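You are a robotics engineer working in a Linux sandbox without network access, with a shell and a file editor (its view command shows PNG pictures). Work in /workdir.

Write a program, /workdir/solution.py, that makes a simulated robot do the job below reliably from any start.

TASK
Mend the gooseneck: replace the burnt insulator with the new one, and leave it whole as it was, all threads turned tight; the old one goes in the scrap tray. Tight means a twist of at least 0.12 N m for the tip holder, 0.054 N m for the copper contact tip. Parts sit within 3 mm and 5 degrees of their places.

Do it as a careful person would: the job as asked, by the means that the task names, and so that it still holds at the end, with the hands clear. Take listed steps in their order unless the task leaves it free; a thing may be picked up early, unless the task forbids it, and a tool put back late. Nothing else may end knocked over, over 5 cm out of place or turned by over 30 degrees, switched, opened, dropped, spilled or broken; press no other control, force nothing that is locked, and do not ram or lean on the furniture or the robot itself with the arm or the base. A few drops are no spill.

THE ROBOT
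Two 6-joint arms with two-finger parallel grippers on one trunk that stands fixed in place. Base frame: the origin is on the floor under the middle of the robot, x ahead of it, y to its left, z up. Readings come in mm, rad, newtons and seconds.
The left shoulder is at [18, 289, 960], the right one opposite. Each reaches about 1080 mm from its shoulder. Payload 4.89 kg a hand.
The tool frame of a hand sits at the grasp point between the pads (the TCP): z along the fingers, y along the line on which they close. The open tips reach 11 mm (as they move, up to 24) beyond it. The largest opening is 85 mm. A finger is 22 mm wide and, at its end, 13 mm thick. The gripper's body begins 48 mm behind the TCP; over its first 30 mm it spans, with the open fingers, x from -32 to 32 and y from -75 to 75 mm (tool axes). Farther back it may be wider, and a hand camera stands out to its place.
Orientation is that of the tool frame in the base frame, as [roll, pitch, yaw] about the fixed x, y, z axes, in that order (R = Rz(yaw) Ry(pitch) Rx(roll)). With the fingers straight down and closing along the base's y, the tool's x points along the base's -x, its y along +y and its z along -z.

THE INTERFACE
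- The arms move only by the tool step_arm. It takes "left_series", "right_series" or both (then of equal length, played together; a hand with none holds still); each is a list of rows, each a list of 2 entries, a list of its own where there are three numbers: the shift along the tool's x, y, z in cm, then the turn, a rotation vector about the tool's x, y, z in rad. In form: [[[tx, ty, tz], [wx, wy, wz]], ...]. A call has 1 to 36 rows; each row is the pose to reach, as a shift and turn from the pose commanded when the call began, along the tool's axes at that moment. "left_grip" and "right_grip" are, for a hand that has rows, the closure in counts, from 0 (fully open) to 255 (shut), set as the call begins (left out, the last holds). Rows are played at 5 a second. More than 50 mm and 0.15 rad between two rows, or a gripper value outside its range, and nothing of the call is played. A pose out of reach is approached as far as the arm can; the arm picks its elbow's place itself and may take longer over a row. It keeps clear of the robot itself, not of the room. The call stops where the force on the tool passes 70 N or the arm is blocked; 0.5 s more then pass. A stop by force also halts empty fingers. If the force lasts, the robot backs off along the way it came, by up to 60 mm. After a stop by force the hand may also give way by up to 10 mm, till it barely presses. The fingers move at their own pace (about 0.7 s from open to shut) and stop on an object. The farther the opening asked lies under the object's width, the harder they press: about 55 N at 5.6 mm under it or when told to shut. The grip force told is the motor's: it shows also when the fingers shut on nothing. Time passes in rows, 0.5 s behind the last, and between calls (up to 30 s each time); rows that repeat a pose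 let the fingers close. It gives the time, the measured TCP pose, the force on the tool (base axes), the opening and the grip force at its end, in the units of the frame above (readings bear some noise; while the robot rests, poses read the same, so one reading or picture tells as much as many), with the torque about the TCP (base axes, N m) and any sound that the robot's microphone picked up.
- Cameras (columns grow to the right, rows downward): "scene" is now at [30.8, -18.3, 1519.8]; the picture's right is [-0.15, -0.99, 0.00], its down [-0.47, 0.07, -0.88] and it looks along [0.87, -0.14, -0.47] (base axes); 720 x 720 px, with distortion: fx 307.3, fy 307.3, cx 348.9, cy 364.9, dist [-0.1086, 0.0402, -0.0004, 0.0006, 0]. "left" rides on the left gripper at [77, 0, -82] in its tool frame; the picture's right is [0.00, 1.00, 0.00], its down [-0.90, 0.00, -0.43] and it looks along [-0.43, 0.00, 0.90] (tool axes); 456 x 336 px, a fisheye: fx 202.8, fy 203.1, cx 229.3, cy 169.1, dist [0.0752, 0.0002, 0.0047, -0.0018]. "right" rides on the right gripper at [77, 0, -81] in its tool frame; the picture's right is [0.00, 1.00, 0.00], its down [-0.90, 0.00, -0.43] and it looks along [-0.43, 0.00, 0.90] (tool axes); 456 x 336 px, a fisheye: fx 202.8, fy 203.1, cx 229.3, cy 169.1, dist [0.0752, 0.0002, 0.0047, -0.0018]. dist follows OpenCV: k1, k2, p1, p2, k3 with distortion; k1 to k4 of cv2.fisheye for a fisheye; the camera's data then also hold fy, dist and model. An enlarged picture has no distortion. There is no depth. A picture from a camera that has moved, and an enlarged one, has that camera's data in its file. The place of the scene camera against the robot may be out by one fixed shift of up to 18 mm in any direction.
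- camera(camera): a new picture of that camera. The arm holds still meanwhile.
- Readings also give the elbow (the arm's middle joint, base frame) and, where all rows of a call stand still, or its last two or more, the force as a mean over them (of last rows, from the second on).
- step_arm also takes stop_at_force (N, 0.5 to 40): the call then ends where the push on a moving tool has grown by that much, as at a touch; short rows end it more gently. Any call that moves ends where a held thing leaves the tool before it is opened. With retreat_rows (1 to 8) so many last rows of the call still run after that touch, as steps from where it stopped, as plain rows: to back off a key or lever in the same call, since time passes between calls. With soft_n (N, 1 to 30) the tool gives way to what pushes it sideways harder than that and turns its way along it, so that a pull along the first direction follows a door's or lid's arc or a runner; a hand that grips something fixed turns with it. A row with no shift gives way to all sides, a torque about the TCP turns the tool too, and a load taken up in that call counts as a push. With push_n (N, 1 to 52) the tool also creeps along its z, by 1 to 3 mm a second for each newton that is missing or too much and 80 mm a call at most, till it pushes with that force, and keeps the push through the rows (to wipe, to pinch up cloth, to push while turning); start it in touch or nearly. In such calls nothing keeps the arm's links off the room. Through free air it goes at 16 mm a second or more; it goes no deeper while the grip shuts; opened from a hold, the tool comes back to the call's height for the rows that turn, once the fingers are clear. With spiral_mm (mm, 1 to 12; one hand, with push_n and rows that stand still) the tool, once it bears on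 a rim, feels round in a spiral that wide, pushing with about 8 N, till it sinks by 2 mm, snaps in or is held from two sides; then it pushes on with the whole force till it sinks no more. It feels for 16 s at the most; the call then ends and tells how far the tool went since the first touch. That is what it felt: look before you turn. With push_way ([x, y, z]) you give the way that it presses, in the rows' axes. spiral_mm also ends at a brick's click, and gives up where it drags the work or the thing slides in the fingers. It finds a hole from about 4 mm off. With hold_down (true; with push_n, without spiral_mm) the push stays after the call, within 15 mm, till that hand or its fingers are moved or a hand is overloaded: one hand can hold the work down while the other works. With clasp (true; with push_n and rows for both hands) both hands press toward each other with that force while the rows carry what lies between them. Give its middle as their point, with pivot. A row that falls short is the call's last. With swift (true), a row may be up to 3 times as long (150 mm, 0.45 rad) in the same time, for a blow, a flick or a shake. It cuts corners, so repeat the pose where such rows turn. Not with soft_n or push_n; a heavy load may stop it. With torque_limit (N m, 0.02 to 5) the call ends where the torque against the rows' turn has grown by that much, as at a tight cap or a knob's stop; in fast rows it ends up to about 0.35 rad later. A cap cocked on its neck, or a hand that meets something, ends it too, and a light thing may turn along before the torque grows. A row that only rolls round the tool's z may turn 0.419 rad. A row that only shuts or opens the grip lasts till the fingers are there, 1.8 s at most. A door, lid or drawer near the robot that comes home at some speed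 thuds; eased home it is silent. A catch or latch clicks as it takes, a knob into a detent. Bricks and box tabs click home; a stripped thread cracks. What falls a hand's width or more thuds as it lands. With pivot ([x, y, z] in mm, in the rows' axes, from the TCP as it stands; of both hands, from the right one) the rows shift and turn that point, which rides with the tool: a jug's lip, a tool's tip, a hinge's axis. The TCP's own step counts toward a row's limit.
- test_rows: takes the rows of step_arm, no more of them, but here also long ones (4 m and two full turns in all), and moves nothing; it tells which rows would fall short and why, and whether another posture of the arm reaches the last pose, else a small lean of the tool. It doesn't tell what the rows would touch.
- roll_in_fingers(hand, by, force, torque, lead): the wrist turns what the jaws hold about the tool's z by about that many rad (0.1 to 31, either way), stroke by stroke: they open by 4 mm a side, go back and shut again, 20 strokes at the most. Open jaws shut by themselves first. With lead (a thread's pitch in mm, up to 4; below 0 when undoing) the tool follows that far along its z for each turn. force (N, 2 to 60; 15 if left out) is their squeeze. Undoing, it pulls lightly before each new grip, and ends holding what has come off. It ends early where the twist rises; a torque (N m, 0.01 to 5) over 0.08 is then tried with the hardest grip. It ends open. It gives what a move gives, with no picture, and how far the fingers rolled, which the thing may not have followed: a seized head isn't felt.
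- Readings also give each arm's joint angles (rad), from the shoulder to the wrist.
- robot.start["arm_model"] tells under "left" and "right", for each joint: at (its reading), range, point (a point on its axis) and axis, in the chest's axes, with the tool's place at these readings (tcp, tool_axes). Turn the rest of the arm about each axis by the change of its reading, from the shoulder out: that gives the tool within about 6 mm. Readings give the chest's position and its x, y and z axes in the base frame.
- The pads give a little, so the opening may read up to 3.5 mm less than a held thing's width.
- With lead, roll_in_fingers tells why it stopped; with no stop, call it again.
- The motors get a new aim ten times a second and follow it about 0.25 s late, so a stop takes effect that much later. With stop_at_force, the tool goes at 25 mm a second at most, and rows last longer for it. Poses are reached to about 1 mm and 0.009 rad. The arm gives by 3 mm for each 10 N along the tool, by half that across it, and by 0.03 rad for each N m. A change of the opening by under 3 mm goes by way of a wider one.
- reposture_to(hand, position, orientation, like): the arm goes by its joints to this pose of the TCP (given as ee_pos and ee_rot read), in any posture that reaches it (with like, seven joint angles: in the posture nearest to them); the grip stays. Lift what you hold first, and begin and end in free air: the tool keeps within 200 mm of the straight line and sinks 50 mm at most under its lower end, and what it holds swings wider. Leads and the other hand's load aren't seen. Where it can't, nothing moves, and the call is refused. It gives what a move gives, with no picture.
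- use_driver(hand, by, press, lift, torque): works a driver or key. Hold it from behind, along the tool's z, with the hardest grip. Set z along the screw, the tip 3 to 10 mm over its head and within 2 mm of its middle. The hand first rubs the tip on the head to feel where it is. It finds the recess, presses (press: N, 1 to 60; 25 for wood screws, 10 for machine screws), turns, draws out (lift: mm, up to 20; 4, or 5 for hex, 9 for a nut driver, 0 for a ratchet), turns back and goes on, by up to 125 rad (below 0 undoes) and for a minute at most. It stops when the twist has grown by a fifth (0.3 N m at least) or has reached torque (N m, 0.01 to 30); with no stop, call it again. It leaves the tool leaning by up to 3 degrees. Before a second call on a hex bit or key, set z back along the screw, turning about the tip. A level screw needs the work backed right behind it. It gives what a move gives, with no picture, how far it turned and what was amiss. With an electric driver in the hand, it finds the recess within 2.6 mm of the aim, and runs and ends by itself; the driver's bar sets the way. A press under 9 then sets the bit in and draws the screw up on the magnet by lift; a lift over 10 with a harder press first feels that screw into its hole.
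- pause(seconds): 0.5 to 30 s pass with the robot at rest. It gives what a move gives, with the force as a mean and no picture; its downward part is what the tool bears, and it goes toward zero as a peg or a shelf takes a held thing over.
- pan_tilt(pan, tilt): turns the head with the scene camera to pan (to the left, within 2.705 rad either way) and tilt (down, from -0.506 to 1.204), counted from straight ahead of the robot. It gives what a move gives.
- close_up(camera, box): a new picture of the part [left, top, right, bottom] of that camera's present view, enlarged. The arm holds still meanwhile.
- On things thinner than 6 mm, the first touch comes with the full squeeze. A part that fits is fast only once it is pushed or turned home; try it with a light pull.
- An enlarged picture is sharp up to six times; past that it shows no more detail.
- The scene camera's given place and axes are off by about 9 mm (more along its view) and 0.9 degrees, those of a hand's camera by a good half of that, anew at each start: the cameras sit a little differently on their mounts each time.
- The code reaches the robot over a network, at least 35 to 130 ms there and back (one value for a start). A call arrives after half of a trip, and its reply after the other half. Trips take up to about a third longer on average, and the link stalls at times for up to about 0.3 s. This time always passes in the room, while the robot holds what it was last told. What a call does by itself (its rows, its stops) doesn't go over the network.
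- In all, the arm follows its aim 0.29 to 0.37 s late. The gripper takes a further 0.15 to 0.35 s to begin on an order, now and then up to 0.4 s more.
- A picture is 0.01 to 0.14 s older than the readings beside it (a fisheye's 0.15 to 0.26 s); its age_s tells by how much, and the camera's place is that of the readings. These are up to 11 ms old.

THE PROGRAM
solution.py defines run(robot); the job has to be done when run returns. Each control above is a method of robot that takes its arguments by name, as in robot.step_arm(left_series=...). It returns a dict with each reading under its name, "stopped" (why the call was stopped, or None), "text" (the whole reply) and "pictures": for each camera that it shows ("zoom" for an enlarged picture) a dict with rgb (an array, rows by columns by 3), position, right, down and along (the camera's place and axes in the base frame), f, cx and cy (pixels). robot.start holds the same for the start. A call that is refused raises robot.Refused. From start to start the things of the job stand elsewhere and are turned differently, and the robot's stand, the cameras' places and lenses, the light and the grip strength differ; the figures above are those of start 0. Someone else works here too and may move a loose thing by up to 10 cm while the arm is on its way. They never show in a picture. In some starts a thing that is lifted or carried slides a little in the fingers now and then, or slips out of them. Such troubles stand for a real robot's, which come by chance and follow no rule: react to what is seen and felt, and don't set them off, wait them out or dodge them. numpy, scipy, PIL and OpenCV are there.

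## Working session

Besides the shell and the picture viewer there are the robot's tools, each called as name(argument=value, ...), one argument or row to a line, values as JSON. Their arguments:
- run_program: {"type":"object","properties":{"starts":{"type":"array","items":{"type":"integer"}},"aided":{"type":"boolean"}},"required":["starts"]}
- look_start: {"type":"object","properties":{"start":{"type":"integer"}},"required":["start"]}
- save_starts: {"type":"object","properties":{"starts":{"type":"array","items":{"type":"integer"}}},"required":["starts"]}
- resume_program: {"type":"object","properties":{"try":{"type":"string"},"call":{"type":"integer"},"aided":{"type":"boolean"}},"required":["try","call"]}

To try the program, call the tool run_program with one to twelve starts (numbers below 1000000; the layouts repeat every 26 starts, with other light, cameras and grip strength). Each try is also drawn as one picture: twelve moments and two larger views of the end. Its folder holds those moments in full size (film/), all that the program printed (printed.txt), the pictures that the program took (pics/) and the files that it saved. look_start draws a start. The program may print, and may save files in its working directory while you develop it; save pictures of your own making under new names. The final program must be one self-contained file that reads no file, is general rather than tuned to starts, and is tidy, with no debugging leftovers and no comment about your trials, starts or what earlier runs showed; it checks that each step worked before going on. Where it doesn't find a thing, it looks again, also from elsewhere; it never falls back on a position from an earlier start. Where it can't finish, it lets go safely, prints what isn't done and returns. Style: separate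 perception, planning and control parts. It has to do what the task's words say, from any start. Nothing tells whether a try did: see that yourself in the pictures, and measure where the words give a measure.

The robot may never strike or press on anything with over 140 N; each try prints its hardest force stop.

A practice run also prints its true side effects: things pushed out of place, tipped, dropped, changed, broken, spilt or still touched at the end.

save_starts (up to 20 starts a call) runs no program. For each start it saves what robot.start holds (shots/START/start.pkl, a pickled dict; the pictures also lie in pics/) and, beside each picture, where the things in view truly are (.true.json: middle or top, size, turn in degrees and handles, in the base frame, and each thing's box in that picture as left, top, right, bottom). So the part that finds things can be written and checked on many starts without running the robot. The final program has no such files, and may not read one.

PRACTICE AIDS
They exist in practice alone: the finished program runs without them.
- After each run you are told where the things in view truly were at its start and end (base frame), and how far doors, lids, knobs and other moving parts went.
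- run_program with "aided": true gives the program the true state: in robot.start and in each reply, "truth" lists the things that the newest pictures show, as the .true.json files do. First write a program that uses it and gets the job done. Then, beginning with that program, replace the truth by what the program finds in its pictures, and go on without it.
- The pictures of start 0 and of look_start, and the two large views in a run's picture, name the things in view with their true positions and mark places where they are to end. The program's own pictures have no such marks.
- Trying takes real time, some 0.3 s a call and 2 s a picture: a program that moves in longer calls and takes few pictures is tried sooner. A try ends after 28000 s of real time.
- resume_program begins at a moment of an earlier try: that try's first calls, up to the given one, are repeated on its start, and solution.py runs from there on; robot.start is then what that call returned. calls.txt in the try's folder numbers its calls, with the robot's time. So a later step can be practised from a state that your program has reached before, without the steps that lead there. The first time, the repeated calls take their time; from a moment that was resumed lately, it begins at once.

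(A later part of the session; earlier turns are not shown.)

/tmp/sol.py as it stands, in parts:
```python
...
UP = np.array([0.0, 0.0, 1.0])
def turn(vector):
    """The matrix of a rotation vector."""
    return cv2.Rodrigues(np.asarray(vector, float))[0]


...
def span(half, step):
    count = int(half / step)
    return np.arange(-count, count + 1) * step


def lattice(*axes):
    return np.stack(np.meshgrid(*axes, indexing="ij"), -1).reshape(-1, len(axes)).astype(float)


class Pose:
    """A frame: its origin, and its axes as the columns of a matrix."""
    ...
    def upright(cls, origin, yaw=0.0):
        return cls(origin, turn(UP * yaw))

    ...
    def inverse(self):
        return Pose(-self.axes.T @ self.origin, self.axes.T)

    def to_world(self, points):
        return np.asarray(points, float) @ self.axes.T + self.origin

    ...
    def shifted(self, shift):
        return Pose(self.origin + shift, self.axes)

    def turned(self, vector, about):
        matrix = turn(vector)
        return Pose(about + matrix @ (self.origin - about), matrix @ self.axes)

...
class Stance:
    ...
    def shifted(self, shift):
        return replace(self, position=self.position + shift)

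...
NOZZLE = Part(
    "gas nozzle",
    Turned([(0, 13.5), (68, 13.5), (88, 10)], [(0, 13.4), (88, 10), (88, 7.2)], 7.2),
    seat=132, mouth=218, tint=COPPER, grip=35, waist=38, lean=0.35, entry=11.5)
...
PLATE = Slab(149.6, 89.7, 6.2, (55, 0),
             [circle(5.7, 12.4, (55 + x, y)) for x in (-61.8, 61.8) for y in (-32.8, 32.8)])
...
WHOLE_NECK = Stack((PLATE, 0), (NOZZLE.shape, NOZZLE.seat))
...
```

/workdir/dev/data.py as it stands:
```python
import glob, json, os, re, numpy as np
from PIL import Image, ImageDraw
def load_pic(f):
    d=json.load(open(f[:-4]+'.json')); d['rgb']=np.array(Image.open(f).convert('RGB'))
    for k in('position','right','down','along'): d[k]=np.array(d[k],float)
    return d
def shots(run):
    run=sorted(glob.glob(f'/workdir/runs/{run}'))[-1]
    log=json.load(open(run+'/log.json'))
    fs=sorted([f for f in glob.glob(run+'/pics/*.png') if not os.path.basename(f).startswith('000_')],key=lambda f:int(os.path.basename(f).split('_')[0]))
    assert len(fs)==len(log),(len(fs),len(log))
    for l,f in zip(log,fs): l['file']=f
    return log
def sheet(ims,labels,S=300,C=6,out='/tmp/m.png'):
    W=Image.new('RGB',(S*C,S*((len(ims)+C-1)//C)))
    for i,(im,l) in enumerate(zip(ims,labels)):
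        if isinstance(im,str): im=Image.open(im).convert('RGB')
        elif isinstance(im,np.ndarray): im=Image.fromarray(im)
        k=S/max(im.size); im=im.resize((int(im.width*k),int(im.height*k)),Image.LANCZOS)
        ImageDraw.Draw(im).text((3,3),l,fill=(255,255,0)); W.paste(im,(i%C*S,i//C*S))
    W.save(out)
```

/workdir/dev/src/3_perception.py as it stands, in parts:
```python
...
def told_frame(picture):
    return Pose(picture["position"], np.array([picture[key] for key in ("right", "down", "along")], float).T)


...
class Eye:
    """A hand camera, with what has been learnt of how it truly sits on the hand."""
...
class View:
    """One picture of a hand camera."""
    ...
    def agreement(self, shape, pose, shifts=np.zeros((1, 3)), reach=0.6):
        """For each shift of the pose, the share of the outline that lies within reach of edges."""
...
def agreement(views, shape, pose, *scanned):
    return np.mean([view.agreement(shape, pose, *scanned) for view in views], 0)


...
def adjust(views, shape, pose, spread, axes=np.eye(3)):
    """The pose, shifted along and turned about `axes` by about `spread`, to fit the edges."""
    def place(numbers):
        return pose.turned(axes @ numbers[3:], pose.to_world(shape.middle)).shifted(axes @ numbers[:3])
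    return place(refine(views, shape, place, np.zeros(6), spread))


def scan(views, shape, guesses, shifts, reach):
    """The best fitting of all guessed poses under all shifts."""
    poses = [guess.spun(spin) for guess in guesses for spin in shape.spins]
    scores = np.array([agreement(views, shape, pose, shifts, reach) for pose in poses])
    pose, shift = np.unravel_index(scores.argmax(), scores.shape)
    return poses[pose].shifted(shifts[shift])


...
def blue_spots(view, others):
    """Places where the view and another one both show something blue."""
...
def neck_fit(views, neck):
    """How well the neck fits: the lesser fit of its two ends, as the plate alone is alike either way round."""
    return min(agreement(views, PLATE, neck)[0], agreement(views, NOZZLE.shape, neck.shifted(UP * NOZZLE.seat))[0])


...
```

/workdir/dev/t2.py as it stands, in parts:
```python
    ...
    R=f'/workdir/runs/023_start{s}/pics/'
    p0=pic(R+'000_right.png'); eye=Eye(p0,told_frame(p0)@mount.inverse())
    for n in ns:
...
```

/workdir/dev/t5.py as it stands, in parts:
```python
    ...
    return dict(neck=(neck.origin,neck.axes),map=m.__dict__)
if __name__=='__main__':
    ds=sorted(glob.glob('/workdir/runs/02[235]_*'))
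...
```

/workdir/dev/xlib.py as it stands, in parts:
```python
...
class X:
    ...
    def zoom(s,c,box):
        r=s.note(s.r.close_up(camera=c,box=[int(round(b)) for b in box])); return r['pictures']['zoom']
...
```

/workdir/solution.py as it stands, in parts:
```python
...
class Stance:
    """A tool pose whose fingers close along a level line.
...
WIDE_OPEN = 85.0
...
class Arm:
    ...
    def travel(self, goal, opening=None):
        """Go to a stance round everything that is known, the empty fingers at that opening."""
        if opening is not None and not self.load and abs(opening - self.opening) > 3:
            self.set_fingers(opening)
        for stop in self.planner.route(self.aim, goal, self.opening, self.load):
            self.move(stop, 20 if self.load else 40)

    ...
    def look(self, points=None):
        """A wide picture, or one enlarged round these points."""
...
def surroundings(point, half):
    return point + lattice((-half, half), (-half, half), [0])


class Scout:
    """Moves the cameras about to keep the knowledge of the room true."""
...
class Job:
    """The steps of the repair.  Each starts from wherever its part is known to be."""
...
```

run_program(
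  starts=[124,125,126,127,128,129,130,131,132,133,134,135],
)

```text
start 124: the program ran to its end; ended at 1198 s after 716 calls; force stops 0; side effects: none; picture: runs/027_start124/film.png
truly, at the start (base frame, mm): new insulator middle [646.0, -447.0, 747.0], turned -28.0 degrees; long nozzle middle [790.0, -190.0, 916.0], turned -90.0 degrees; burnt insulator middle [790.0, -190.0, 865.0], turned -90.0 degrees; neck scrap top [790.0, 160.0, 744.0], turned -90.0 degrees
truly, at the end (base frame, mm): new insulator middle [790.0, -190.0, 865.0], turned -7.0 degrees; long nozzle middle [790.0, -190.0, 916.0], turned -92.0 degrees; burnt insulator middle [787.0, 158.0, 751.0], turned -42.0 degrees; neck scrap top [790.0, 160.0, 744.0], turned -90.0 degrees
The tip holder took a twist of 0.28 N m; it needs 0.12 N m.
The contact tip took a twist of 0.21 N m; it needs 0.054 N m.
Done: the neck is whole and tight, and the burnt insulator is in the scrap tray.

start 125: the program ran to its end; ended at 1220 s after 696 calls; force stops 0; side effects: none; picture: runs/027_start125/film.png
truly, at the start (base frame, mm): new insulator middle [784.0, -422.0, 747.0], turned 40.0 degrees; long nozzle middle [840.0, -190.0, 916.0], turned -90.0 degrees; burnt insulator middle [840.0, -190.0, 865.0], turned -90.0 degrees; neck scrap top [840.0, 160.0, 744.0], turned -90.0 degrees
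truly, at the end (base frame, mm): new insulator middle [840.0, -190.0, 865.0], turned 44.0 degrees; long nozzle middle [840.0, -190.0, 916.0], turned -91.0 degrees; burnt insulator middle [841.0, 159.0, 751.0], turned -68.0 degrees; neck scrap top [840.0, 160.0, 744.0], turned -90.0 degrees
The tip holder took a twist of 0.29 N m; it needs 0.12 N m.
The contact tip took a twist of 0.16 N m; it needs 0.054 N m.
Done: the neck is whole and tight, and the burnt insulator is in the scrap tray.

start 126: the program ran to its end; ended at 1255 s after 695 calls; force stops 0; side effects: none; picture: runs/027_start126/film.png
truly, at the start (base frame, mm): new insulator middle [705.0, -148.0, 747.0], turned 79.0 degrees; long nozzle middle [840.0, -40.0, 916.0], turned -90.0 degrees; burnt insulator middle [840.0, -40.0, 865.0], turned -90.0 degrees; neck scrap top [840.0, 310.0, 744.0], turned -90.0 degrees
truly, at the end (base frame, mm): new insulator middle [840.0, -40.0, 865.0], turned 84.0 degrees; long nozzle middle [841.0, -40.0, 916.0], turned -90.0 degrees; burnt insulator middle [843.0, 312.0, 751.0], turned -65.0 degrees; neck scrap top [840.0, 310.0, 744.0], turned -90.0 degrees
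While trying to take off the burnt insulator: it slipped out of the fingers.
The tip holder took a twist of 0.28 N m; it needs 0.12 N m.
The contact tip took a twist of 0.20 N m; it needs 0.054 N m.
Done: the neck is whole and tight, and the burnt insulator is in the scrap tray.

start 127: the program ran to its end; ended at 1212 s after 727 calls; force stops 0; side effects: none; picture: runs/027_start127/film.png
truly, at the start (base frame, mm): new insulator middle [801.0, -370.0, 747.0], turned -87.0 degrees; long nozzle middle [840.0, -90.0, 916.0], turned -90.0 degrees; burnt insulator middle [840.0, -90.0, 865.0], turned -90.0 degrees; neck scrap top [840.0, 260.0, 744.0], turned -90.0 degrees
truly, at the end (base frame, mm): new insulator middle [840.0, -90.0, 865.0], turned -69.0 degrees; long nozzle middle [840.0, -90.0, 916.0], turned -92.0 degrees; burnt insulator middle [842.0, 259.0, 751.0], turned -66.0 degrees; neck scrap top [840.0, 260.0, 744.0], turned -90.0 degrees
While trying to look over the bench: the neck's outline does not fit the pictures.
The tip holder took a twist of 0.27 N m; it needs 0.12 N m.
The contact tip took a twist of 0.22 N m; it needs 0.054 N m.
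Done: the neck is whole and tight, and the burnt insulator is in the scrap tray.

start 128: the program ran to its end; ended at 1287 s after 730 calls; force stops 0; side effects: none; picture: runs/027_start128/film.png
truly, at the start (base frame, mm): new insulator middle [718.0, -296.0, 747.0], turned 7.0 degrees; long nozzle middle [790.0, -40.0, 916.0], turned -90.0 degrees; burnt insulator middle [790.0, -40.0, 865.0], turned -90.0 degrees; neck scrap top [790.0, 310.0, 744.0], turned -90.0 degrees
truly, at the end (base frame, mm): new insulator middle [790.0, -40.0, 865.0], turned 23.0 degrees; long nozzle middle [790.0, -40.0, 916.0], turned -90.0 degrees; burnt insulator middle [790.0, 309.0, 751.0], turned -63.0 degrees; neck scrap top [790.0, 310.0, 744.0], turned -90.0 degrees
The tip holder took a twist of 0.25 N m; it needs 0.12 N m.
The contact tip took a twist of 0.13 N m; it needs 0.054 N m.
Done: the neck is whole and tight, and the burnt insulator is in the scrap tray.

start 129: the program ran to its end; ended at 1213 s after 724 calls; force stops 0; side effects: none; picture: runs/027_start129/film.png
truly, at the start (base frame, mm): new insulator middle [661.0, -292.0, 747.0], turned -135.0 degrees; long nozzle middle [790.0, -140.0, 916.0], turned -90.0 degrees; burnt insulator middle [790.0, -140.0, 865.0], turned -90.0 degrees; neck scrap top [790.0, 210.0, 744.0], turned -90.0 degrees
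truly, at the end (base frame, mm): new insulator middle [790.0, -140.0, 865.0], turned -126.0 degrees; long nozzle middle [791.0, -140.0, 916.0], turned -91.0 degrees; burnt insulator middle [790.0, 209.0, 751.0], turned -62.0 degrees; neck scrap top [790.0, 210.0, 744.0], turned -90.0 degrees
The tip holder took a twist of 0.28 N m; it needs 0.12 N m.
The contact tip took a twist of 0.23 N m; it needs 0.054 N m.
Done: the neck is whole and tight, and the burnt insulator is in the scrap tray.

start 130: the program ran to its end; ended at 1232 s after 685 calls; force stops 0; side effects: none; picture: runs/027_start130/film.png
truly, at the start (base frame, mm): new insulator middle [793.0, -211.0, 747.0], turned -23.0 degrees; long nozzle middle [890.0, -140.0, 916.0], turned -90.0 degrees; burnt insulator middle [890.0, -140.0, 865.0], turned -90.0 degrees; neck scrap top [890.0, 210.0, 744.0], turned -90.0 degrees
truly, at the end (base frame, mm): new insulator middle [890.0, -140.0, 865.0], turned -23.0 degrees; long nozzle middle [890.0, -140.0, 916.0], turned -91.0 degrees; burnt insulator middle [890.0, 212.0, 751.0], turned -63.0 degrees; neck scrap top [890.0, 210.0, 744.0], turned -90.0 degrees
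The tip holder took a twist of 0.34 N m; it needs 0.12 N m.
The contact tip took a twist of 0.21 N m; it needs 0.054 N m.
Done: the neck is whole and tight, and the burnt insulator is in the scrap tray.

start 131: the program ran to its end; ended at 1157 s after 674 calls; force stops 0; side effects: none; picture: runs/027_start131/film.png
truly, at the start (base frame, mm): new insulator middle [840.0, -123.0, 747.0], turned 68.0 degrees; long nozzle middle [790.0, -190.0, 916.0], turned -90.0 degrees; burnt insulator middle [790.0, -190.0, 865.0], turned -90.0 degrees; neck scrap top [790.0, 160.0, 744.0], turned -90.0 degrees
truly, at the end (base frame, mm): new insulator middle [790.0, -190.0, 865.0], turned 165.0 degrees; long nozzle middle [790.0, -190.0, 916.0], turned -91.0 degrees; burnt insulator middle [789.0, 157.0, 751.0], turned -64.0 degrees; neck scrap top [790.0, 160.0, 744.0], turned -90.0 degrees
The tip holder took a twist of 0.30 N m; it needs 0.12 N m.
The contact tip took a twist of 0.21 N m; it needs 0.054 N m.
Done: the neck is whole and tight, and the burnt insulator is in the scrap tray.

start 132: the program ran to its end; ended at 1289 s after 784 calls; force stops 0; side effects: none; picture: runs/027_start132/film.png
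truly, at the start (base frame, mm): new insulator middle [759.0, -380.0, 747.0], turned -120.0 degrees; long nozzle middle [790.0, -40.0, 916.0], turned -90.0 degrees; burnt insulator middle [790.0, -40.0, 865.0], turned -90.0 degrees; neck scrap top [790.0, 310.0, 744.0], turned -90.0 degrees
truly, at the end (base frame, mm): new insulator middle [790.0, -40.0, 865.0], turned -95.0 degrees; long nozzle middle [790.0, -41.0, 916.0], turned -89.0 degrees; burnt insulator middle [791.0, 308.0, 751.0], turned -63.0 degrees; neck scrap top [790.0, 310.0, 744.0], turned -90.0 degrees
The tip holder took a twist of 0.29 N m; it needs 0.12 N m.
While trying to fit the gas diffuser: it slipped out of the fingers.
The contact tip took a twist of 0.24 N m; it needs 0.054 N m.
Done: the neck is whole and tight, and the burnt insulator is in the scrap tray.

start 133: the program ran to its end; ended at 1244 s after 706 calls; force stops 0; side effects: none; picture: runs/027_start133/film.png
truly, at the start (base frame, mm): new insulator middle [775.0, -255.0, 747.0], turned -144.0 degrees; long nozzle middle [890.0, -140.0, 916.0], turned -90.0 degrees; burnt insulator middle [890.0, -140.0, 865.0], turned -90.0 degrees; neck scrap top [890.0, 210.0, 744.0], turned -90.0 degrees
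truly, at the end (base frame, mm): new insulator middle [890.0, -140.0, 865.0], turned -138.0 degrees; long nozzle middle [890.0, -141.0, 916.0], turned -90.0 degrees; burnt insulator middle [889.0, 205.0, 751.0], turned -66.0 degrees; neck scrap top [890.0, 210.0, 744.0], turned -90.0 degrees
The tip holder took a twist of 0.31 N m; it needs 0.12 N m.
The contact tip took a twist of 0.22 N m; it needs 0.054 N m.
Done: the neck is whole and tight, and the burnt insulator is in the scrap tray.

start 134: the program ran to its end; ended at 1210 s after 712 calls; force stops 0; side effects: none; picture: runs/027_start134/film.png
truly, at the start (base frame, mm): new insulator middle [792.0, -41.0, 747.0], turned -138.0 degrees; long nozzle middle [790.0, -90.0, 916.0], turned -90.0 degrees; burnt insulator middle [790.0, -90.0, 865.0], turned -90.0 degrees; neck scrap top [790.0, 260.0, 744.0], turned -90.0 degrees
truly, at the end (base frame, mm): new insulator middle [790.0, -90.0, 865.0], turned -57.0 degrees; long nozzle middle [791.0, -90.0, 916.0], turned -93.0 degrees; burnt insulator middle [789.0, 260.0, 751.0], turned -64.0 degrees; neck scrap top [790.0, 260.0, 744.0], turned -90.0 degrees
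The tip holder took a twist of 0.28 N m; it needs 0.12 N m.
The contact tip took a twist of 0.18 N m; it needs 0.054 N m.
Done: the neck is whole and tight, and the burnt insulator is in the scrap tray.

start 135: the program ran to its end; ended at 1151 s after 675 calls; force stops 0; side effects: none; picture: runs/027_start135/film.png
truly, at the start (base frame, mm): new insulator middle [823.0, -459.0, 747.0], turned 156.0 degrees; long nozzle middle [840.0, -140.0, 916.0], turned -90.0 degrees; burnt insulator middle [840.0, -140.0, 865.0], turned -90.0 degrees; neck scrap top [840.0, 210.0, 744.0], turned -90.0 degrees
truly, at the end (base frame, mm): new insulator middle [840.0, -140.0, 865.0], turned -173.0 degrees; long nozzle middle [840.0, -140.0, 916.0], turned -91.0 degrees; burnt insulator middle [841.0, 208.0, 751.0], turned -64.0 degrees; neck scrap top [840.0, 210.0, 744.0], turned -90.0 degrees
The tip holder took a twist of 0.28 N m; it needs 0.12 N m.
The contact tip took a twist of 0.20 N m; it needs 0.054 N m.
Done: the neck is whole and tight, and the burnt insulator is in the scrap tray.
```

```bash
cd /workdir; cat > dev/t8.py <<'E'
import glob, os,sys
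sys.path.insert(0,'/workdir/dev')
from data import *
ims=[];lab=[]
for d in sorted(glob.glob(f'/workdir/runs/{sys.argv[1]}_*')):
    fs=sorted(glob.glob(d+'/pics/*zoom.png'),key=lambda f:int(os.path.basename(f).split('_')[0]))
    J=[json.load(open(f[:-4]+'.json')) for f in fs]
    # the last pictures taken high over the neck
    high=[k for k,j in enumerate(J) if j['position'][2]>1010]
    last=high[-1]; k=last
    while k-1 in high: k-=1
    prev=max(h for h in high if h<k)
    ims+=[fs[prev],fs[last],fs[-1]]; lab+=[d[-3:]+' '+os.path.basename(f)[:3] for f in ims[-3:]]
sheet(ims,lab,S=200,C=9)
E
python dev/t8.py 027; python - <<'E'
import glob, os,sys
sys.path.insert(0,'/workdir/dev')
from data import *
fs=sorted(glob.glob('/workdir/runs/027_start127/pics/*.png'),key=lambda f:int(os.path.basename(f).split('_')[0]))[3:27]
sheet(fs,[os.path.basename(f) for f in fs],S=220,C=8,out='/tmp/m2.png')
E
```

```text
(no output)
```

View /tmp/m.png

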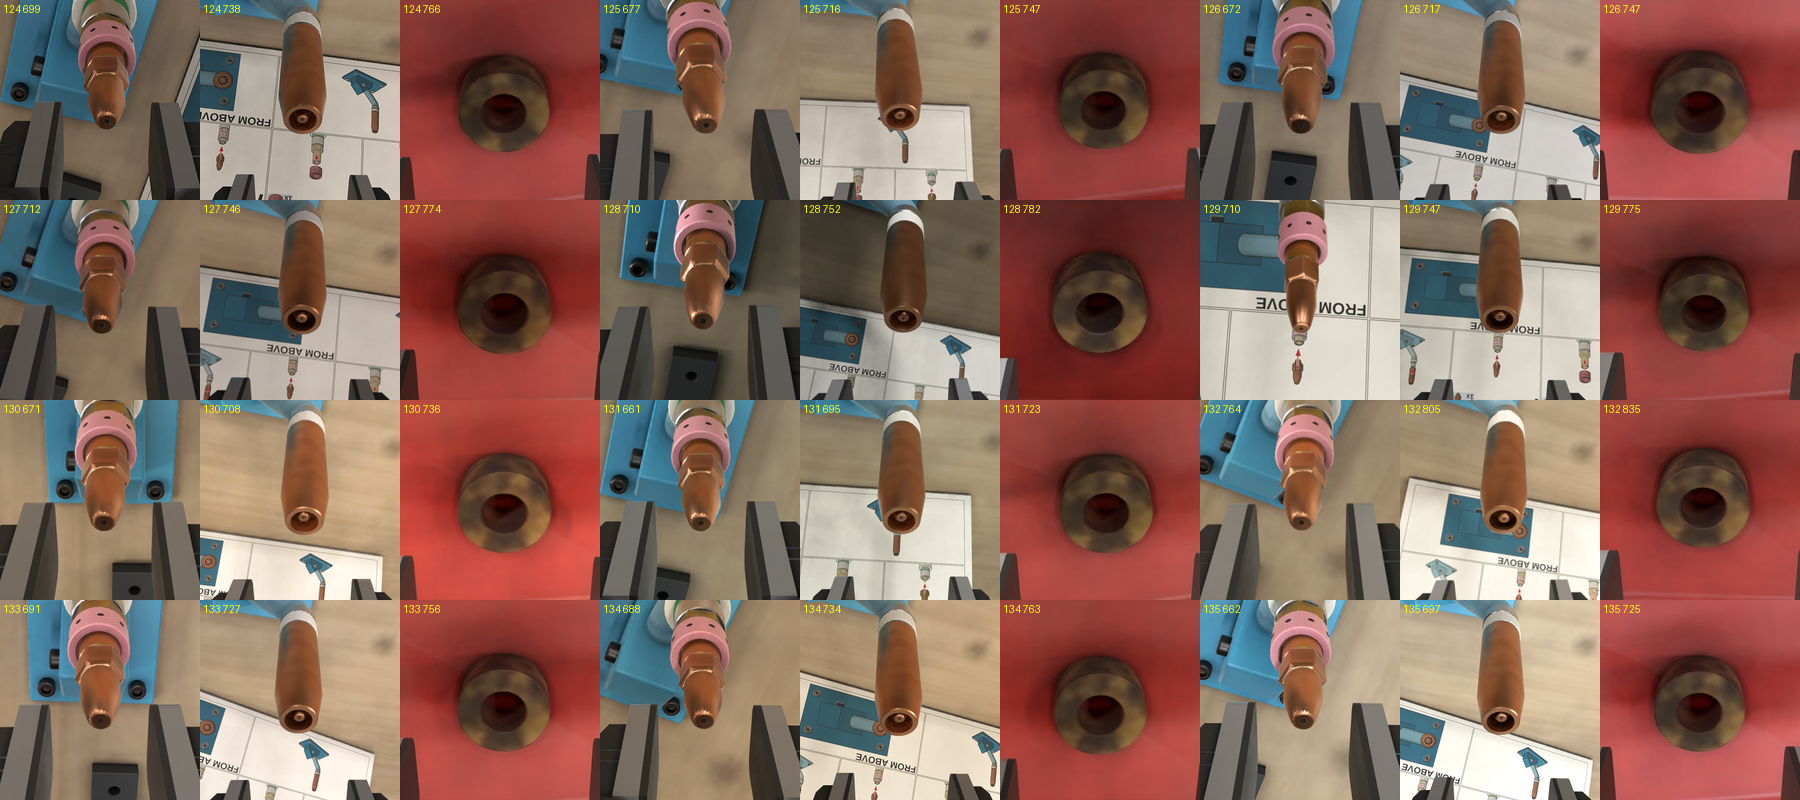

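View /tmp/m2.png

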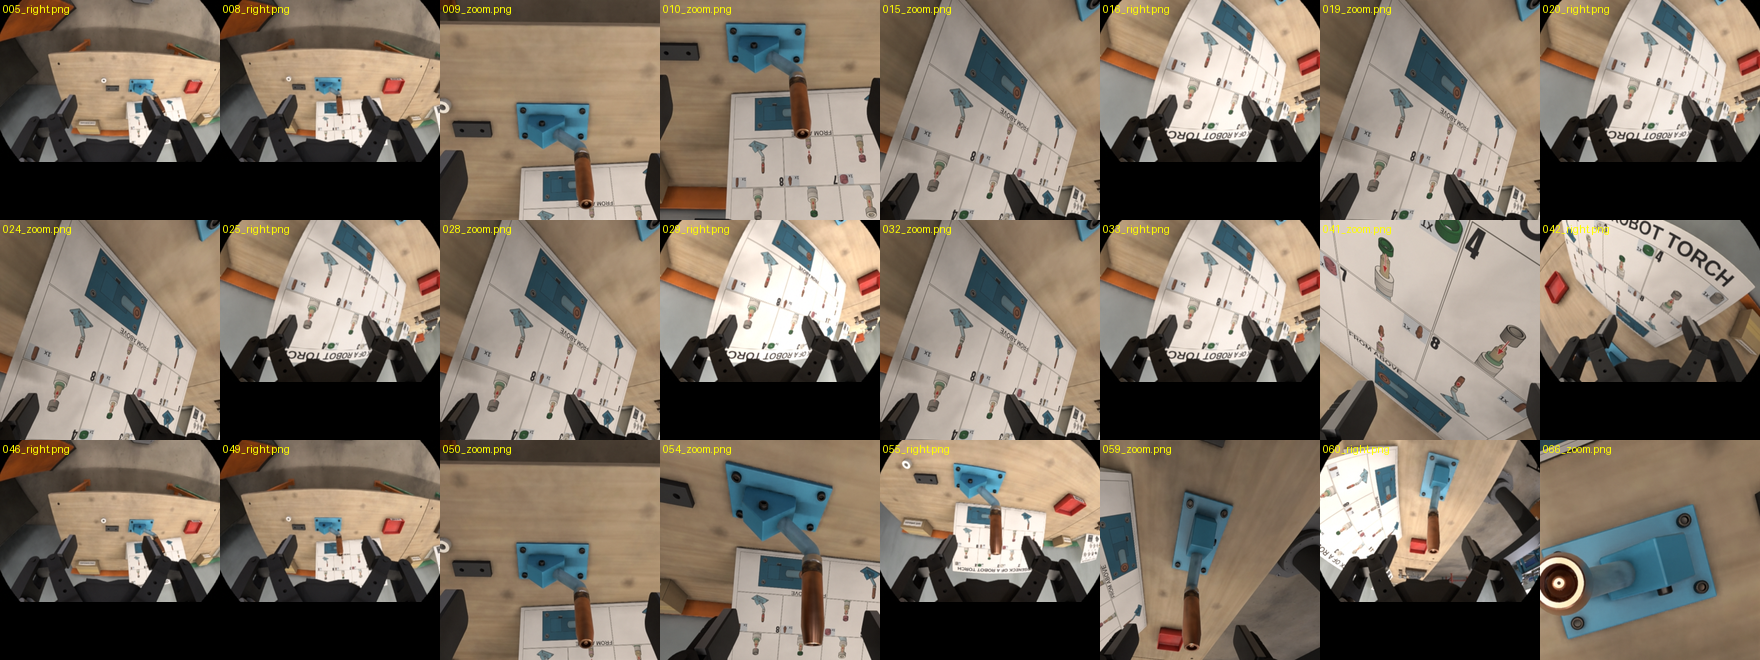

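```bash
cd /workdir/dev; cat > t9.py <<'E'
from lib import *
import json,os,pickle
from multiprocessing import Pool
mount=Pose((77,0,-81),np.array([[0,1,0],[-0.9,0,-0.435],[-0.435,0,0.9]]).T)
def views(R):
    R=R+'/pics/'
    fs=sorted(glob.glob(R+'*.png'),key=lambda f:int(os.path.basename(f).split('_')[0]))
    eye=Eye(load_pic(R+'000_right.png'),told_frame(load_pic(R+'000_right.png'))@mount.inverse())
    def V(f):
        p=load_pic(f); v=View(p,eye,told_frame(p)@mount.inverse(),85); v.raw=p['rgb']; v.name=os.path.basename(f); return v
    fs=[f for f in fs if not os.path.basename(f).startswith('000')]
    W=[V(f) for f in fs[:2]]; Z=[]
    for f in fs[2:]:
        if 'zoom' not in f: break
        v=V(f)
        if np.linalg.norm(v.told.origin-W[1].told.origin)>3: break
        Z.append(v)
    return W,Z
def detail(view,spot):
    middle, poses = PLATE.middle + 15 * UP, []
    guesses = [Pose.upright(spot - turn(UP * yaw) @ middle, yaw) for yaw in np.arange(0, math.tau, 0.1)]
    rough = scan([view], WHOLE_NECK, guesses, lattice(span(30, 5), span(30, 5), span(20, 20)), 7)
    for half_turn in (0, math.pi):
        guesses = [rough.turned(UP * (half_turn + yaw), rough.to_world(middle)) for yaw in span(0.09, 0.03)]
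        pose = scan([view], WHOLE_NECK, guesses, lattice(span(14, 2), span(14, 2), span(20, 5)), 3)
        poses.append(adjust([view], WHOLE_NECK, pose, (5, 5, 10, 0.01, 0.01, 0.05)))
    return rough,max(poses, key=lambda pose: neck_fit([view], pose))
def one(R):
    W,Z=views(R); out=R[-8:]
    S=list(blue_spots(W[1],W[:1])); out+=f' {len(S)}sp'
    for s,z in zip(S,Z):
        r,p=detail(z,s)
        out+=f' | spot {s.round()} rough {r.origin.round()} {r.yaw:.2f} -> {p.origin.round()} {p.yaw:.2f} plate {agreement([z],PLATE,p)[0]:.2f} noz {agreement([z],NOZZLE.shape,p.shifted(UP*132))[0]:.2f}'
    return out
if __name__=='__main__':
    ds=[d for d in sorted(glob.glob('/workdir/runs/02[2357]_*'))]
    with Pool(2) as p:
        for o in p.imap(one,ds): print(o,flush=True)
E
export OMP_NUM_THREADS=1 OPENBLAS_NUM_THREADS=1; time python t9.py
```

```text
_start17 2sp | spot [850. -91. 730.] rough [860. -36. 712.] -1.58 -> [849. -36. 724.] -1.57 plate 0.75 noz 0.51
_start26 2sp | spot [ 900. -198.  748.] rough [ 911. -143.  730.] -1.58 -> [ 900. -144.  740.] -1.56 plate 0.75 noz 0.65
_start37 2sp | spot [ 844. -248.  742.] rough [ 840. -303.  744.] 1.60 -> [ 844. -194.  736.] -1.57 plate 0.74 noz 0.46
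_start49 2sp | spot [ 845. -147.  740.] rough [840. -92. 742.] -1.58 -> [843. -91. 737.] -1.56 plate 0.75 noz 0.73
_start50 2sp | spot [790. -94. 744.] rough [786. -39. 746.] -1.58 -> [792. -38. 739.] -1.58 plate 0.58 noz 0.79
_start52 2sp | spot [ 889. -198.  750.] rough [ 899. -143.  732.] -1.58 -> [ 891. -143.  740.] -1.57 plate 0.74 noz 0.81
_start53 1sp | spot [ 796. -247.  736.] rough [ 792. -192.  738.] -1.58 -> [ 794. -192.  736.] -1.57 plate 0.75 noz 0.81
_start54 1sp | spot [795. -87. 736.] rough [791. -32. 738.] -1.58 -> [793. -32. 738.] -1.57 plate 0.70 noz 0.59
_start55 2sp | spot [ 893. -192.  741.] rough [ 884. -137.  743.] -1.58 -> [ 892. -138.  733.] -1.57 plate 0.73 noz 0.67
_start56 2sp | spot [ 786. -150.  739.] rough [782. -95. 741.] -1.58 -> [786. -95. 738.] -1.58 plate 0.53 noz 0.68
_start57 2sp | spot [ 850. -193.  732.] rough [ 845. -138.  734.] -1.58 -> [ 848. -139.  730.] -1.58 plate 0.64 noz 0.72
_start58 2sp | spot [ 890. -246.  744.] rough [ 882. -301.  746.] 1.60 -> [ 890. -192.  736.] -1.57 plate 0.74 noz 0.56
start100 1sp | spot [843. -88. 752.] rough [848. -33. 734.] -1.58 -> [844. -32. 741.] -1.56 plate 0.73 noz 0.65
start101 2sp | spot [ 844. -154.  749.] rough [840. -99. 750.] -1.58 -> [839. -99. 750.] -1.58 plate 0.73 noz 0.60
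start102 2sp | spot [790. -92. 749.] rough [785. -37. 751.] -1.58 -> [790. -37. 746.] -1.57 plate 0.64 noz 0.71
start103 2sp | spot [ 786. -201.  749.] rough [ 782. -146.  751.] -1.58 -> [ 786. -146.  744.] -1.57 plate 0.72 noz 0.76
start104 2sp | spot [ 896. -193.  737.] rough [ 892. -138.  738.] -1.58 -> [ 892. -137.  736.] -1.57 plate 0.75 noz 0.77
start105 1sp | spot [ 794. -243.  743.] rough [ 790. -188.  745.] -1.58 -> [ 793. -188.  741.] -1.57 plate 0.74 noz 0.77
start106 1sp | spot [783. -93. 748.] rough [779. -38. 749.] -1.58 -> [783. -38. 744.] -1.57 plate 0.70 noz 0.82
start107 2sp | spot [ 899. -195.  736.] rough [ 890. -140.  738.] -1.58 -> [ 899. -141.  728.] -1.58 plate 0.55 noz 0.61
start108 1sp | spot [ 800. -147.  742.] rough [811. -92. 724.] -1.58 -> [800. -93. 737.] -1.57 plate 0.71 noz 0.74
start109 2sp | spot [ 845. -189.  751.] rough [ 835. -134.  753.] -1.48 -> [ 847. -135.  744.] -1.56 plate 0.54 noz 0.63
start110 2sp | spot [ 893. -246.  740.] rough [ 884. -301.  742.] 1.60 -> [ 889. -192.  735.] -1.57 plate 0.74 noz 0.40
start111 2sp | spot [ 834. -192.  744.] rough [ 829. -137.  746.] -1.58 -> [ 835. -137.  738.] -1.58 plate 0.74 noz 0.66
start112 2sp | spot [ 797. -193.  748.] rough [ 792. -138.  749.] -1.58 -> [ 796. -139.  744.] -1.56 plate 0.68 noz 0.74
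start113 1sp | spot [ 794. -102.  734.] rough [790. -47. 736.] -1.58 -> [794. -47. 733.] -1.57 plate 0.61 noz 0.53
start114 2sp | spot [ 838. -249.  753.] rough [ 835. -304.  755.] 1.60 -> [ 836. -195.  748.] -1.57 plate 0.73 noz 0.22 | spot [1052. -154.  765.] rough [1130. -187.  747.] 2.90 -> [1112. -186.  755.] 2.80 plate 0.33 noz 0.21
start115 1sp | spot [ 838. -248.  746.] rough [ 834. -193.  747.] -1.58 -> [ 838. -193.  741.] -1.58 plate 0.74 noz 0.40
start116 2sp | spot [ 794. -139.  739.] rough [790. -84. 741.] -1.58 -> [793. -84. 735.] -1.57 plate 0.70 noz 0.74
start117 2sp | spot [849. -91. 738.] rough [844. -36. 740.] -1.58 -> [844. -37. 738.] -1.57 plate 0.71 noz 0.80
start118 2sp | spot [ 786. -194.  727.] rough [ 787. -139.  729.] -1.58 -> [ 784. -139.  729.] -1.57 plate 0.75 noz 0.61
start119 2sp | spot [ 787. -145.  742.] rough [782. -90. 743.] -1.58 -> [787. -89. 737.] -1.57 plate 0.68 noz 0.75
start120 2sp | spot [790. -87. 735.] rough [791. -32. 737.] -1.58 -> [788. -33. 737.] -1.57 plate 0.70 noz 0.63
start121 2sp | spot [847. -95. 741.] rough [843. -40. 743.] -1.58 -> [845. -41. 739.] -1.57 plate 0.72 noz 0.81
start122 2sp | spot [ 836. -236.  748.] rough [ 832. -181.  750.] -1.58 -> [ 835. -182.  744.] -1.57 plate 0.67 noz 0.60
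start123 2sp | spot [ 904. -245.  744.] rough [ 915. -195.  726.] -1.58 -> [ 907. -192.  732.] -1.56 plate 0.56 noz 0.66
start124 2sp | spot [ 787. -247.  725.] rough [ 788. -192.  727.] -1.58 -> [ 787. -192.  724.] -1.58 plate 0.74 noz 0.61
start125 1sp | spot [ 846. -239.  756.] rough [ 842. -294.  758.] 1.60 -> [ 845. -185.  751.] -1.57 plate 0.73 noz 0.49
start126 1sp | spot [845. -95. 750.] rough [840. -40. 752.] -1.58 -> [844. -40. 744.] -1.57 plate 0.74 noz 0.69
start127 2sp | spot [ 836. -142.  742.] rough [847. -87. 724.] -1.58 -> [841. -87. 731.] -1.58 plate 0.74 noz 0.24 | spot [1015. -130.  751.] rough [1089.  -91.  733.] -2.98 -> [1100.  -90.  721.] -2.98 plate 0.34 noz 0.36
start128 2sp | spot [ 794. -103.  740.] rough [790. -48. 742.] -1.58 -> [789. -48. 744.] -1.57 plate 0.51 noz 0.41
start129 2sp | spot [ 800. -194.  737.] rough [ 795. -139.  739.] -1.58 -> [ 799. -139.  735.] -1.58 plate 0.70 noz 0.67
start130 2sp | spot [ 896. -201.  748.] rough [ 907. -146.  730.] -1.58 -> [ 895. -145.  743.] -1.57 plate 0.75 noz 0.66
start131 1sp | spot [ 795. -247.  732.] rough [ 796. -192.  734.] -1.58 -> [ 795. -192.  731.] -1.57 plate 0.62 noz 0.75
start132 2sp | spot [800. -99. 734.] rough [811. -39. 716.] -1.58 -> [800. -41. 734.] -1.56 plate 0.52 noz 0.65
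start133 2sp | spot [ 890. -187.  747.] rough [ 881. -132.  749.] -1.58 -> [ 889. -133.  740.] -1.56 plate 0.74 noz 0.59
start134 2sp | spot [ 788. -141.  726.] rough [789. -86. 728.] -1.58 -> [786. -85. 728.] -1.58 plate 0.71 noz 0.61
start135 2sp | spot [ 845. -189.  739.] rough [ 841. -134.  741.] -1.58 -> [ 842. -134.  738.] -1.57 plate 0.74 noz 0.37
real	3m17.121s
user	6m19.435s
sys	0m5.240s
```

```bash
cd /workdir/dev; cp ../solution.py final_027.py; cat src/*.py > ../solution.py; cat >> ../solution.py <<'E'


def run(robot):
    import pickle
    job = Job(robot); arm = job.right; wide = []; out = []
    for place in Scout.SURVEY_PLACES[:4]:
        arm.travel(Stance(np.array(place, float), 0.0, 0.1), WIDE_OPEN)
        wide.append(arm.look()); out.append(("wide", None))
        seen = []
        for spot in blue_spots(wide[-1], wide[:-1]):
            if all(np.linalg.norm(spot - s) > 40 for s in seen):
                seen.append(spot); arm.look(surroundings(spot, 170)); out.append(("zoom", spot))
    pickle.dump(out, open("spots.pkl", "wb"))
E
```

```text
(no output)
```

run_program(
  starts=[200,201,202,203,204,205,206,207,208,209,210,211],
)

```text
start 200: the program ran to its end; ended at 17 s after 18 calls; force stops 0; side effects: none; picture: runs/028_start200/film.png
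truly, at the start (base frame, mm): new insulator middle [768.0, -332.0, 747.0], turned -16.0 degrees; long nozzle middle [840.0, -190.0, 916.0], turned -90.0 degrees; burnt insulator middle [840.0, -190.0, 865.0], turned -90.0 degrees; neck scrap top [840.0, 160.0, 744.0], turned -90.0 degrees
truly, at the end (base frame, mm): new insulator middle [768.0, -332.0, 747.0], turned -16.0 degrees; copper contact tip middle [840.0, -190.0, 940.0], turned -90.0 degrees; long nozzle middle [840.0, -190.0, 916.0], turned -90.0 degrees; burnt insulator middle [840.0, -190.0, 865.0], turned -90.0 degrees; neck scrap top [840.0, 160.0, 744.0], turned -90.0 degrees

start 201: the program ran to its end; ended at 16 s after 17 calls; force stops 0; side effects: none; picture: runs/028_start201/film.png
truly, at the start (base frame, mm): new insulator middle [999.0, -300.0, 747.0], turned 36.0 degrees; long nozzle middle [890.0, -190.0, 916.0], turned -90.0 degrees; burnt insulator middle [890.0, -190.0, 865.0], turned -90.0 degrees; neck scrap top [890.0, 160.0, 744.0], turned -90.0 degrees
truly, at the end (base frame, mm): new insulator middle [999.0, -300.0, 747.0], turned 36.0 degrees; copper contact tip middle [890.0, -190.0, 940.0], turned -90.0 degrees; long nozzle middle [890.0, -190.0, 916.0], turned -90.0 degrees; burnt insulator middle [890.0, -190.0, 865.0], turned -90.0 degrees; neck scrap top [890.0, 160.0, 744.0], turned -90.0 degrees

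start 202: the program crashed; ended at 8 s after 9 calls; force stops 0; side effects: none; picture: runs/028_start202/film.png
truly, at the start (base frame, mm): new insulator middle [646.0, -447.0, 747.0], turned -28.0 degrees; long nozzle middle [790.0, -190.0, 916.0], turned -90.0 degrees; burnt insulator middle [790.0, -190.0, 865.0], turned -90.0 degrees; neck scrap top [790.0, 160.0, 744.0], turned -90.0 degrees
truly, at the end (base frame, mm): new insulator middle [646.0, -447.0, 747.0], turned -28.0 degrees; copper contact tip middle [790.0, -190.0, 940.0], turned -90.0 degrees; long nozzle middle [790.0, -190.0, 916.0], turned -90.0 degrees; burnt insulator middle [790.0, -190.0, 865.0], turned -90.0 degrees; neck scrap top [790.0, 160.0, 744.0], turned -90.0 degrees
Traceback (most recent call last):
  File "solution.py", line 1907, in run
    arm.travel(Stance(np.array(place, float), 0.0, 0.1), WIDE_OPEN)
    ~~~~~~~~~~^^^^^^^^^^^^^^^^^^^^^^^^^^^^^^^^^^^^^^^^^^^^^^^^^^^^^
  File "solution.py", line 1297, in travel
    self.move(stop, 20 if self.load else 40)
    ~~~~~~~~~^^^^^^^^^^^^^^^^^^^^^^^^^^^^^^^
  File "solution.py", line 1290, in move
    return any(self._follow(stances[k:k + 22], **options) for k in range(0, len(stances), 22))
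  File "solution.py", line 1290, in <genexpr>
    return any(self._follow(stances[k:k + 22], **options) for k in range(0, len(stances), 22))
               ~~~~~~~~~~~~^^^^^^^^^^^^^^^^^^^^^^^^^^^^^^
  File "solution.py", line 1279, in _follow
    return self._play(rows, stances[-1], "as much as was asked", **options)
           ~~~~~~~~~~^^^^^^^^^^^^^^^^^^^^^^^^^^^^^^^^^^^^^^^^^^^^^^^^^^^^^^
  File "solution.py", line 1270, in _play
    raise Trouble("the arm fell short of its goal")
<run_path>.Trouble: the arm fell short of its goal

start 203: the program crashed; ended at 9 s after 8 calls; force stops 0; side effects: none; picture: runs/028_start203/film.png
truly, at the start (base frame, mm): new insulator middle [784.0, -422.0, 747.0], turned 40.0 degrees; long nozzle middle [840.0, -190.0, 916.0], turned -90.0 degrees; burnt insulator middle [840.0, -190.0, 865.0], turned -90.0 degrees; neck scrap top [840.0, 160.0, 744.0], turned -90.0 degrees
truly, at the end (base frame, mm): new insulator middle [784.0, -422.0, 747.0], turned 40.0 degrees; copper contact tip middle [840.0, -190.0, 940.0], turned -90.0 degrees; long nozzle middle [840.0, -190.0, 916.0], turned -90.0 degrees; burnt insulator middle [840.0, -190.0, 865.0], turned -90.0 degrees; neck scrap top [840.0, 160.0, 744.0], turned -90.0 degrees
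Traceback (most recent call last):
  File "solution.py", line 1907, in run
    arm.travel(Stance(np.array(place, float), 0.0, 0.1), WIDE_OPEN)
    ~~~~~~~~~~^^^^^^^^^^^^^^^^^^^^^^^^^^^^^^^^^^^^^^^^^^^^^^^^^^^^^
  File "solution.py", line 1297, in travel
    self.move(stop, 20 if self.load else 40)
    ~~~~~~~~~^^^^^^^^^^^^^^^^^^^^^^^^^^^^^^^
  File "solution.py", line 1290, in move
    return any(self._follow(stances[k:k + 22], **options) for k in range(0, len(stances), 22))
  File "solution.py", line 1290, in <genexpr>
    return any(self._follow(stances[k:k + 22], **options) for k in range(0, len(stances), 22))
               ~~~~~~~~~~~~^^^^^^^^^^^^^^^^^^^^^^^^^^^^^^
  File "solution.py", line 1279, in _follow
    return self._play(rows, stances[-1], "as much as was asked", **options)
           ~~~~~~~~~~^^^^^^^^^^^^^^^^^^^^^^^^^^^^^^^^^^^^^^^^^^^^^^^^^^^^^^
  File "solution.py", line 1270, in _play
    raise Trouble("the arm fell short of its goal")
<run_path>.Trouble: the arm fell short of its goal

start 204: the program ran to its end; ended at 16 s after 20 calls; force stops 0; side effects: none; picture: runs/028_start204/film.png
truly, at the start (base frame, mm): new insulator middle [705.0, -148.0, 747.0], turned 79.0 degrees; long nozzle middle [840.0, -40.0, 916.0], turned -90.0 degrees; burnt insulator middle [840.0, -40.0, 865.0], turned -90.0 degrees; neck scrap top [840.0, 310.0, 744.0], turned -90.0 degrees
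truly, at the end (base frame, mm): new insulator middle [705.0, -148.0, 747.0], turned 79.0 degrees; copper contact tip middle [840.0, -40.0, 940.0], turned -90.0 degrees; long nozzle middle [840.0, -40.0, 916.0], turned -90.0 degrees; burnt insulator middle [840.0, -40.0, 865.0], turned -90.0 degrees; neck scrap top [840.0, 310.0, 744.0], turned -90.0 degrees

start 205: the program ran to its end; ended at 16 s after 21 calls; force stops 0; side effects: none; picture: runs/028_start205/film.png
truly, at the start (base frame, mm): new insulator middle [801.0, -371.0, 747.0], turned -87.0 degrees; long nozzle middle [840.0, -90.0, 916.0], turned -90.0 degrees; burnt insulator middle [840.0, -90.0, 865.0], turned -90.0 degrees; neck scrap top [840.0, 260.0, 744.0], turned -90.0 degrees
truly, at the end (base frame, mm): new insulator middle [801.0, -371.0, 747.0], turned -87.0 degrees; copper contact tip middle [840.0, -90.0, 940.0], turned -90.0 degrees; long nozzle middle [840.0, -90.0, 916.0], turned -90.0 degrees; burnt insulator middle [840.0, -90.0, 865.0], turned -90.0 degrees; neck scrap top [840.0, 260.0, 744.0], turned -90.0 degrees

start 206: the program ran to its end; ended at 17 s after 20 calls; force stops 0; side effects: none; picture: runs/028_start206/film.png
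truly, at the start (base frame, mm): new insulator middle [717.0, -296.0, 747.0], turned 7.0 degrees; long nozzle middle [790.0, -40.0, 916.0], turned -90.0 degrees; burnt insulator middle [790.0, -40.0, 865.0], turned -90.0 degrees; neck scrap top [790.0, 310.0, 744.0], turned -90.0 degrees
truly, at the end (base frame, mm): new insulator middle [717.0, -296.0, 747.0], turned 7.0 degrees; copper contact tip middle [790.0, -40.0, 940.0], turned -90.0 degrees; long nozzle middle [790.0, -40.0, 916.0], turned -90.0 degrees; burnt insulator middle [790.0, -40.0, 865.0], turned -90.0 degrees; neck scrap top [790.0, 310.0, 744.0], turned -90.0 degrees

start 207: the program ran to its end; ended at 16 s after 19 calls; force stops 0; side effects: none; picture: runs/028_start207/film.png
truly, at the start (base frame, mm): new insulator middle [661.0, -292.0, 747.0], turned -135.0 degrees; long nozzle middle [790.0, -140.0, 916.0], turned -90.0 degrees; burnt insulator middle [790.0, -140.0, 865.0], turned -90.0 degrees; neck scrap top [790.0, 210.0, 744.0], turned -90.0 degrees
truly, at the end (base frame, mm): new insulator middle [661.0, -292.0, 747.0], turned -135.0 degrees; copper contact tip middle [790.0, -140.0, 940.0], turned -90.0 degrees; long nozzle middle [790.0, -140.0, 916.0], turned -90.0 degrees; burnt insulator middle [790.0, -140.0, 865.0], turned -90.0 degrees; neck scrap top [790.0, 210.0, 744.0], turned -90.0 degrees

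start 208: the program ran to its end; ended at 16 s after 17 calls; force stops 0; side effects: none; picture: runs/028_start208/film.png
truly, at the start (base frame, mm): new insulator middle [793.0, -211.0, 747.0], turned -23.0 degrees; long nozzle middle [890.0, -140.0, 916.0], turned -90.0 degrees; burnt insulator middle [890.0, -140.0, 865.0], turned -90.0 degrees; neck scrap top [890.0, 210.0, 744.0], turned -90.0 degrees
truly, at the end (base frame, mm): new insulator middle [793.0, -211.0, 747.0], turned -23.0 degrees; long nozzle middle [890.0, -140.0, 916.0], turned -90.0 degrees; burnt insulator middle [890.0, -140.0, 865.0], turned -90.0 degrees; neck scrap top [890.0, 210.0, 744.0], turned -90.0 degrees

start 209: the program ran to its end; ended at 16 s after 17 calls; force stops 0; side effects: none; picture: runs/028_start209/film.png
truly, at the start (base frame, mm): new insulator middle [840.0, -123.0, 747.0], turned 68.0 degrees; long nozzle middle [790.0, -190.0, 916.0], turned -90.0 degrees; burnt insulator middle [790.0, -190.0, 865.0], turned -90.0 degrees; neck scrap top [790.0, 160.0, 744.0], turned -90.0 degrees
truly, at the end (base frame, mm): new insulator middle [840.0, -123.0, 747.0], turned 68.0 degrees; long nozzle middle [790.0, -190.0, 916.0], turned -90.0 degrees; burnt insulator middle [790.0, -190.0, 865.0], turned -90.0 degrees; neck scrap top [790.0, 160.0, 744.0], turned -90.0 degrees

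start 210: the program ran to its end; ended at 16 s after 17 calls; force stops 0; side effects: none; picture: runs/028_start210/film.png
truly, at the start (base frame, mm): new insulator middle [759.0, -380.0, 747.0], turned -120.0 degrees; long nozzle middle [790.0, -40.0, 916.0], turned -90.0 degrees; burnt insulator middle [790.0, -40.0, 865.0], turned -90.0 degrees; neck scrap top [790.0, 310.0, 744.0], turned -90.0 degrees
truly, at the end (base frame, mm): new insulator middle [759.0, -380.0, 747.0], turned -120.0 degrees; copper contact tip middle [790.0, -40.0, 940.0], turned -90.0 degrees; long nozzle middle [790.0, -40.0, 916.0], turned -90.0 degrees; burnt insulator middle [790.0, -40.0, 865.0], turned -90.0 degrees; neck scrap top [790.0, 310.0, 744.0], turned -90.0 degrees

start 211: the program ran to its end; ended at 15 s after 16 calls; force stops 0; side effects: none; picture: runs/028_start211/film.png
truly, at the start (base frame, mm): new insulator middle [775.0, -255.0, 747.0], turned -144.0 degrees; long nozzle middle [890.0, -140.0, 916.0], turned -90.0 degrees; burnt insulator middle [890.0, -140.0, 865.0], turned -90.0 degrees; neck scrap top [890.0, 210.0, 744.0], turned -90.0 degrees
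truly, at the end (base frame, mm): new insulator middle [775.0, -255.0, 747.0], turned -144.0 degrees; copper contact tip middle [890.0, -140.0, 940.0], turned -90.0 degrees; long nozzle middle [890.0, -140.0, 916.0], turned -90.0 degrees; burnt insulator middle [890.0, -140.0, 865.0], turned -90.0 degrees; neck scrap top [890.0, 210.0, 744.0], turned -90.0 degrees
```

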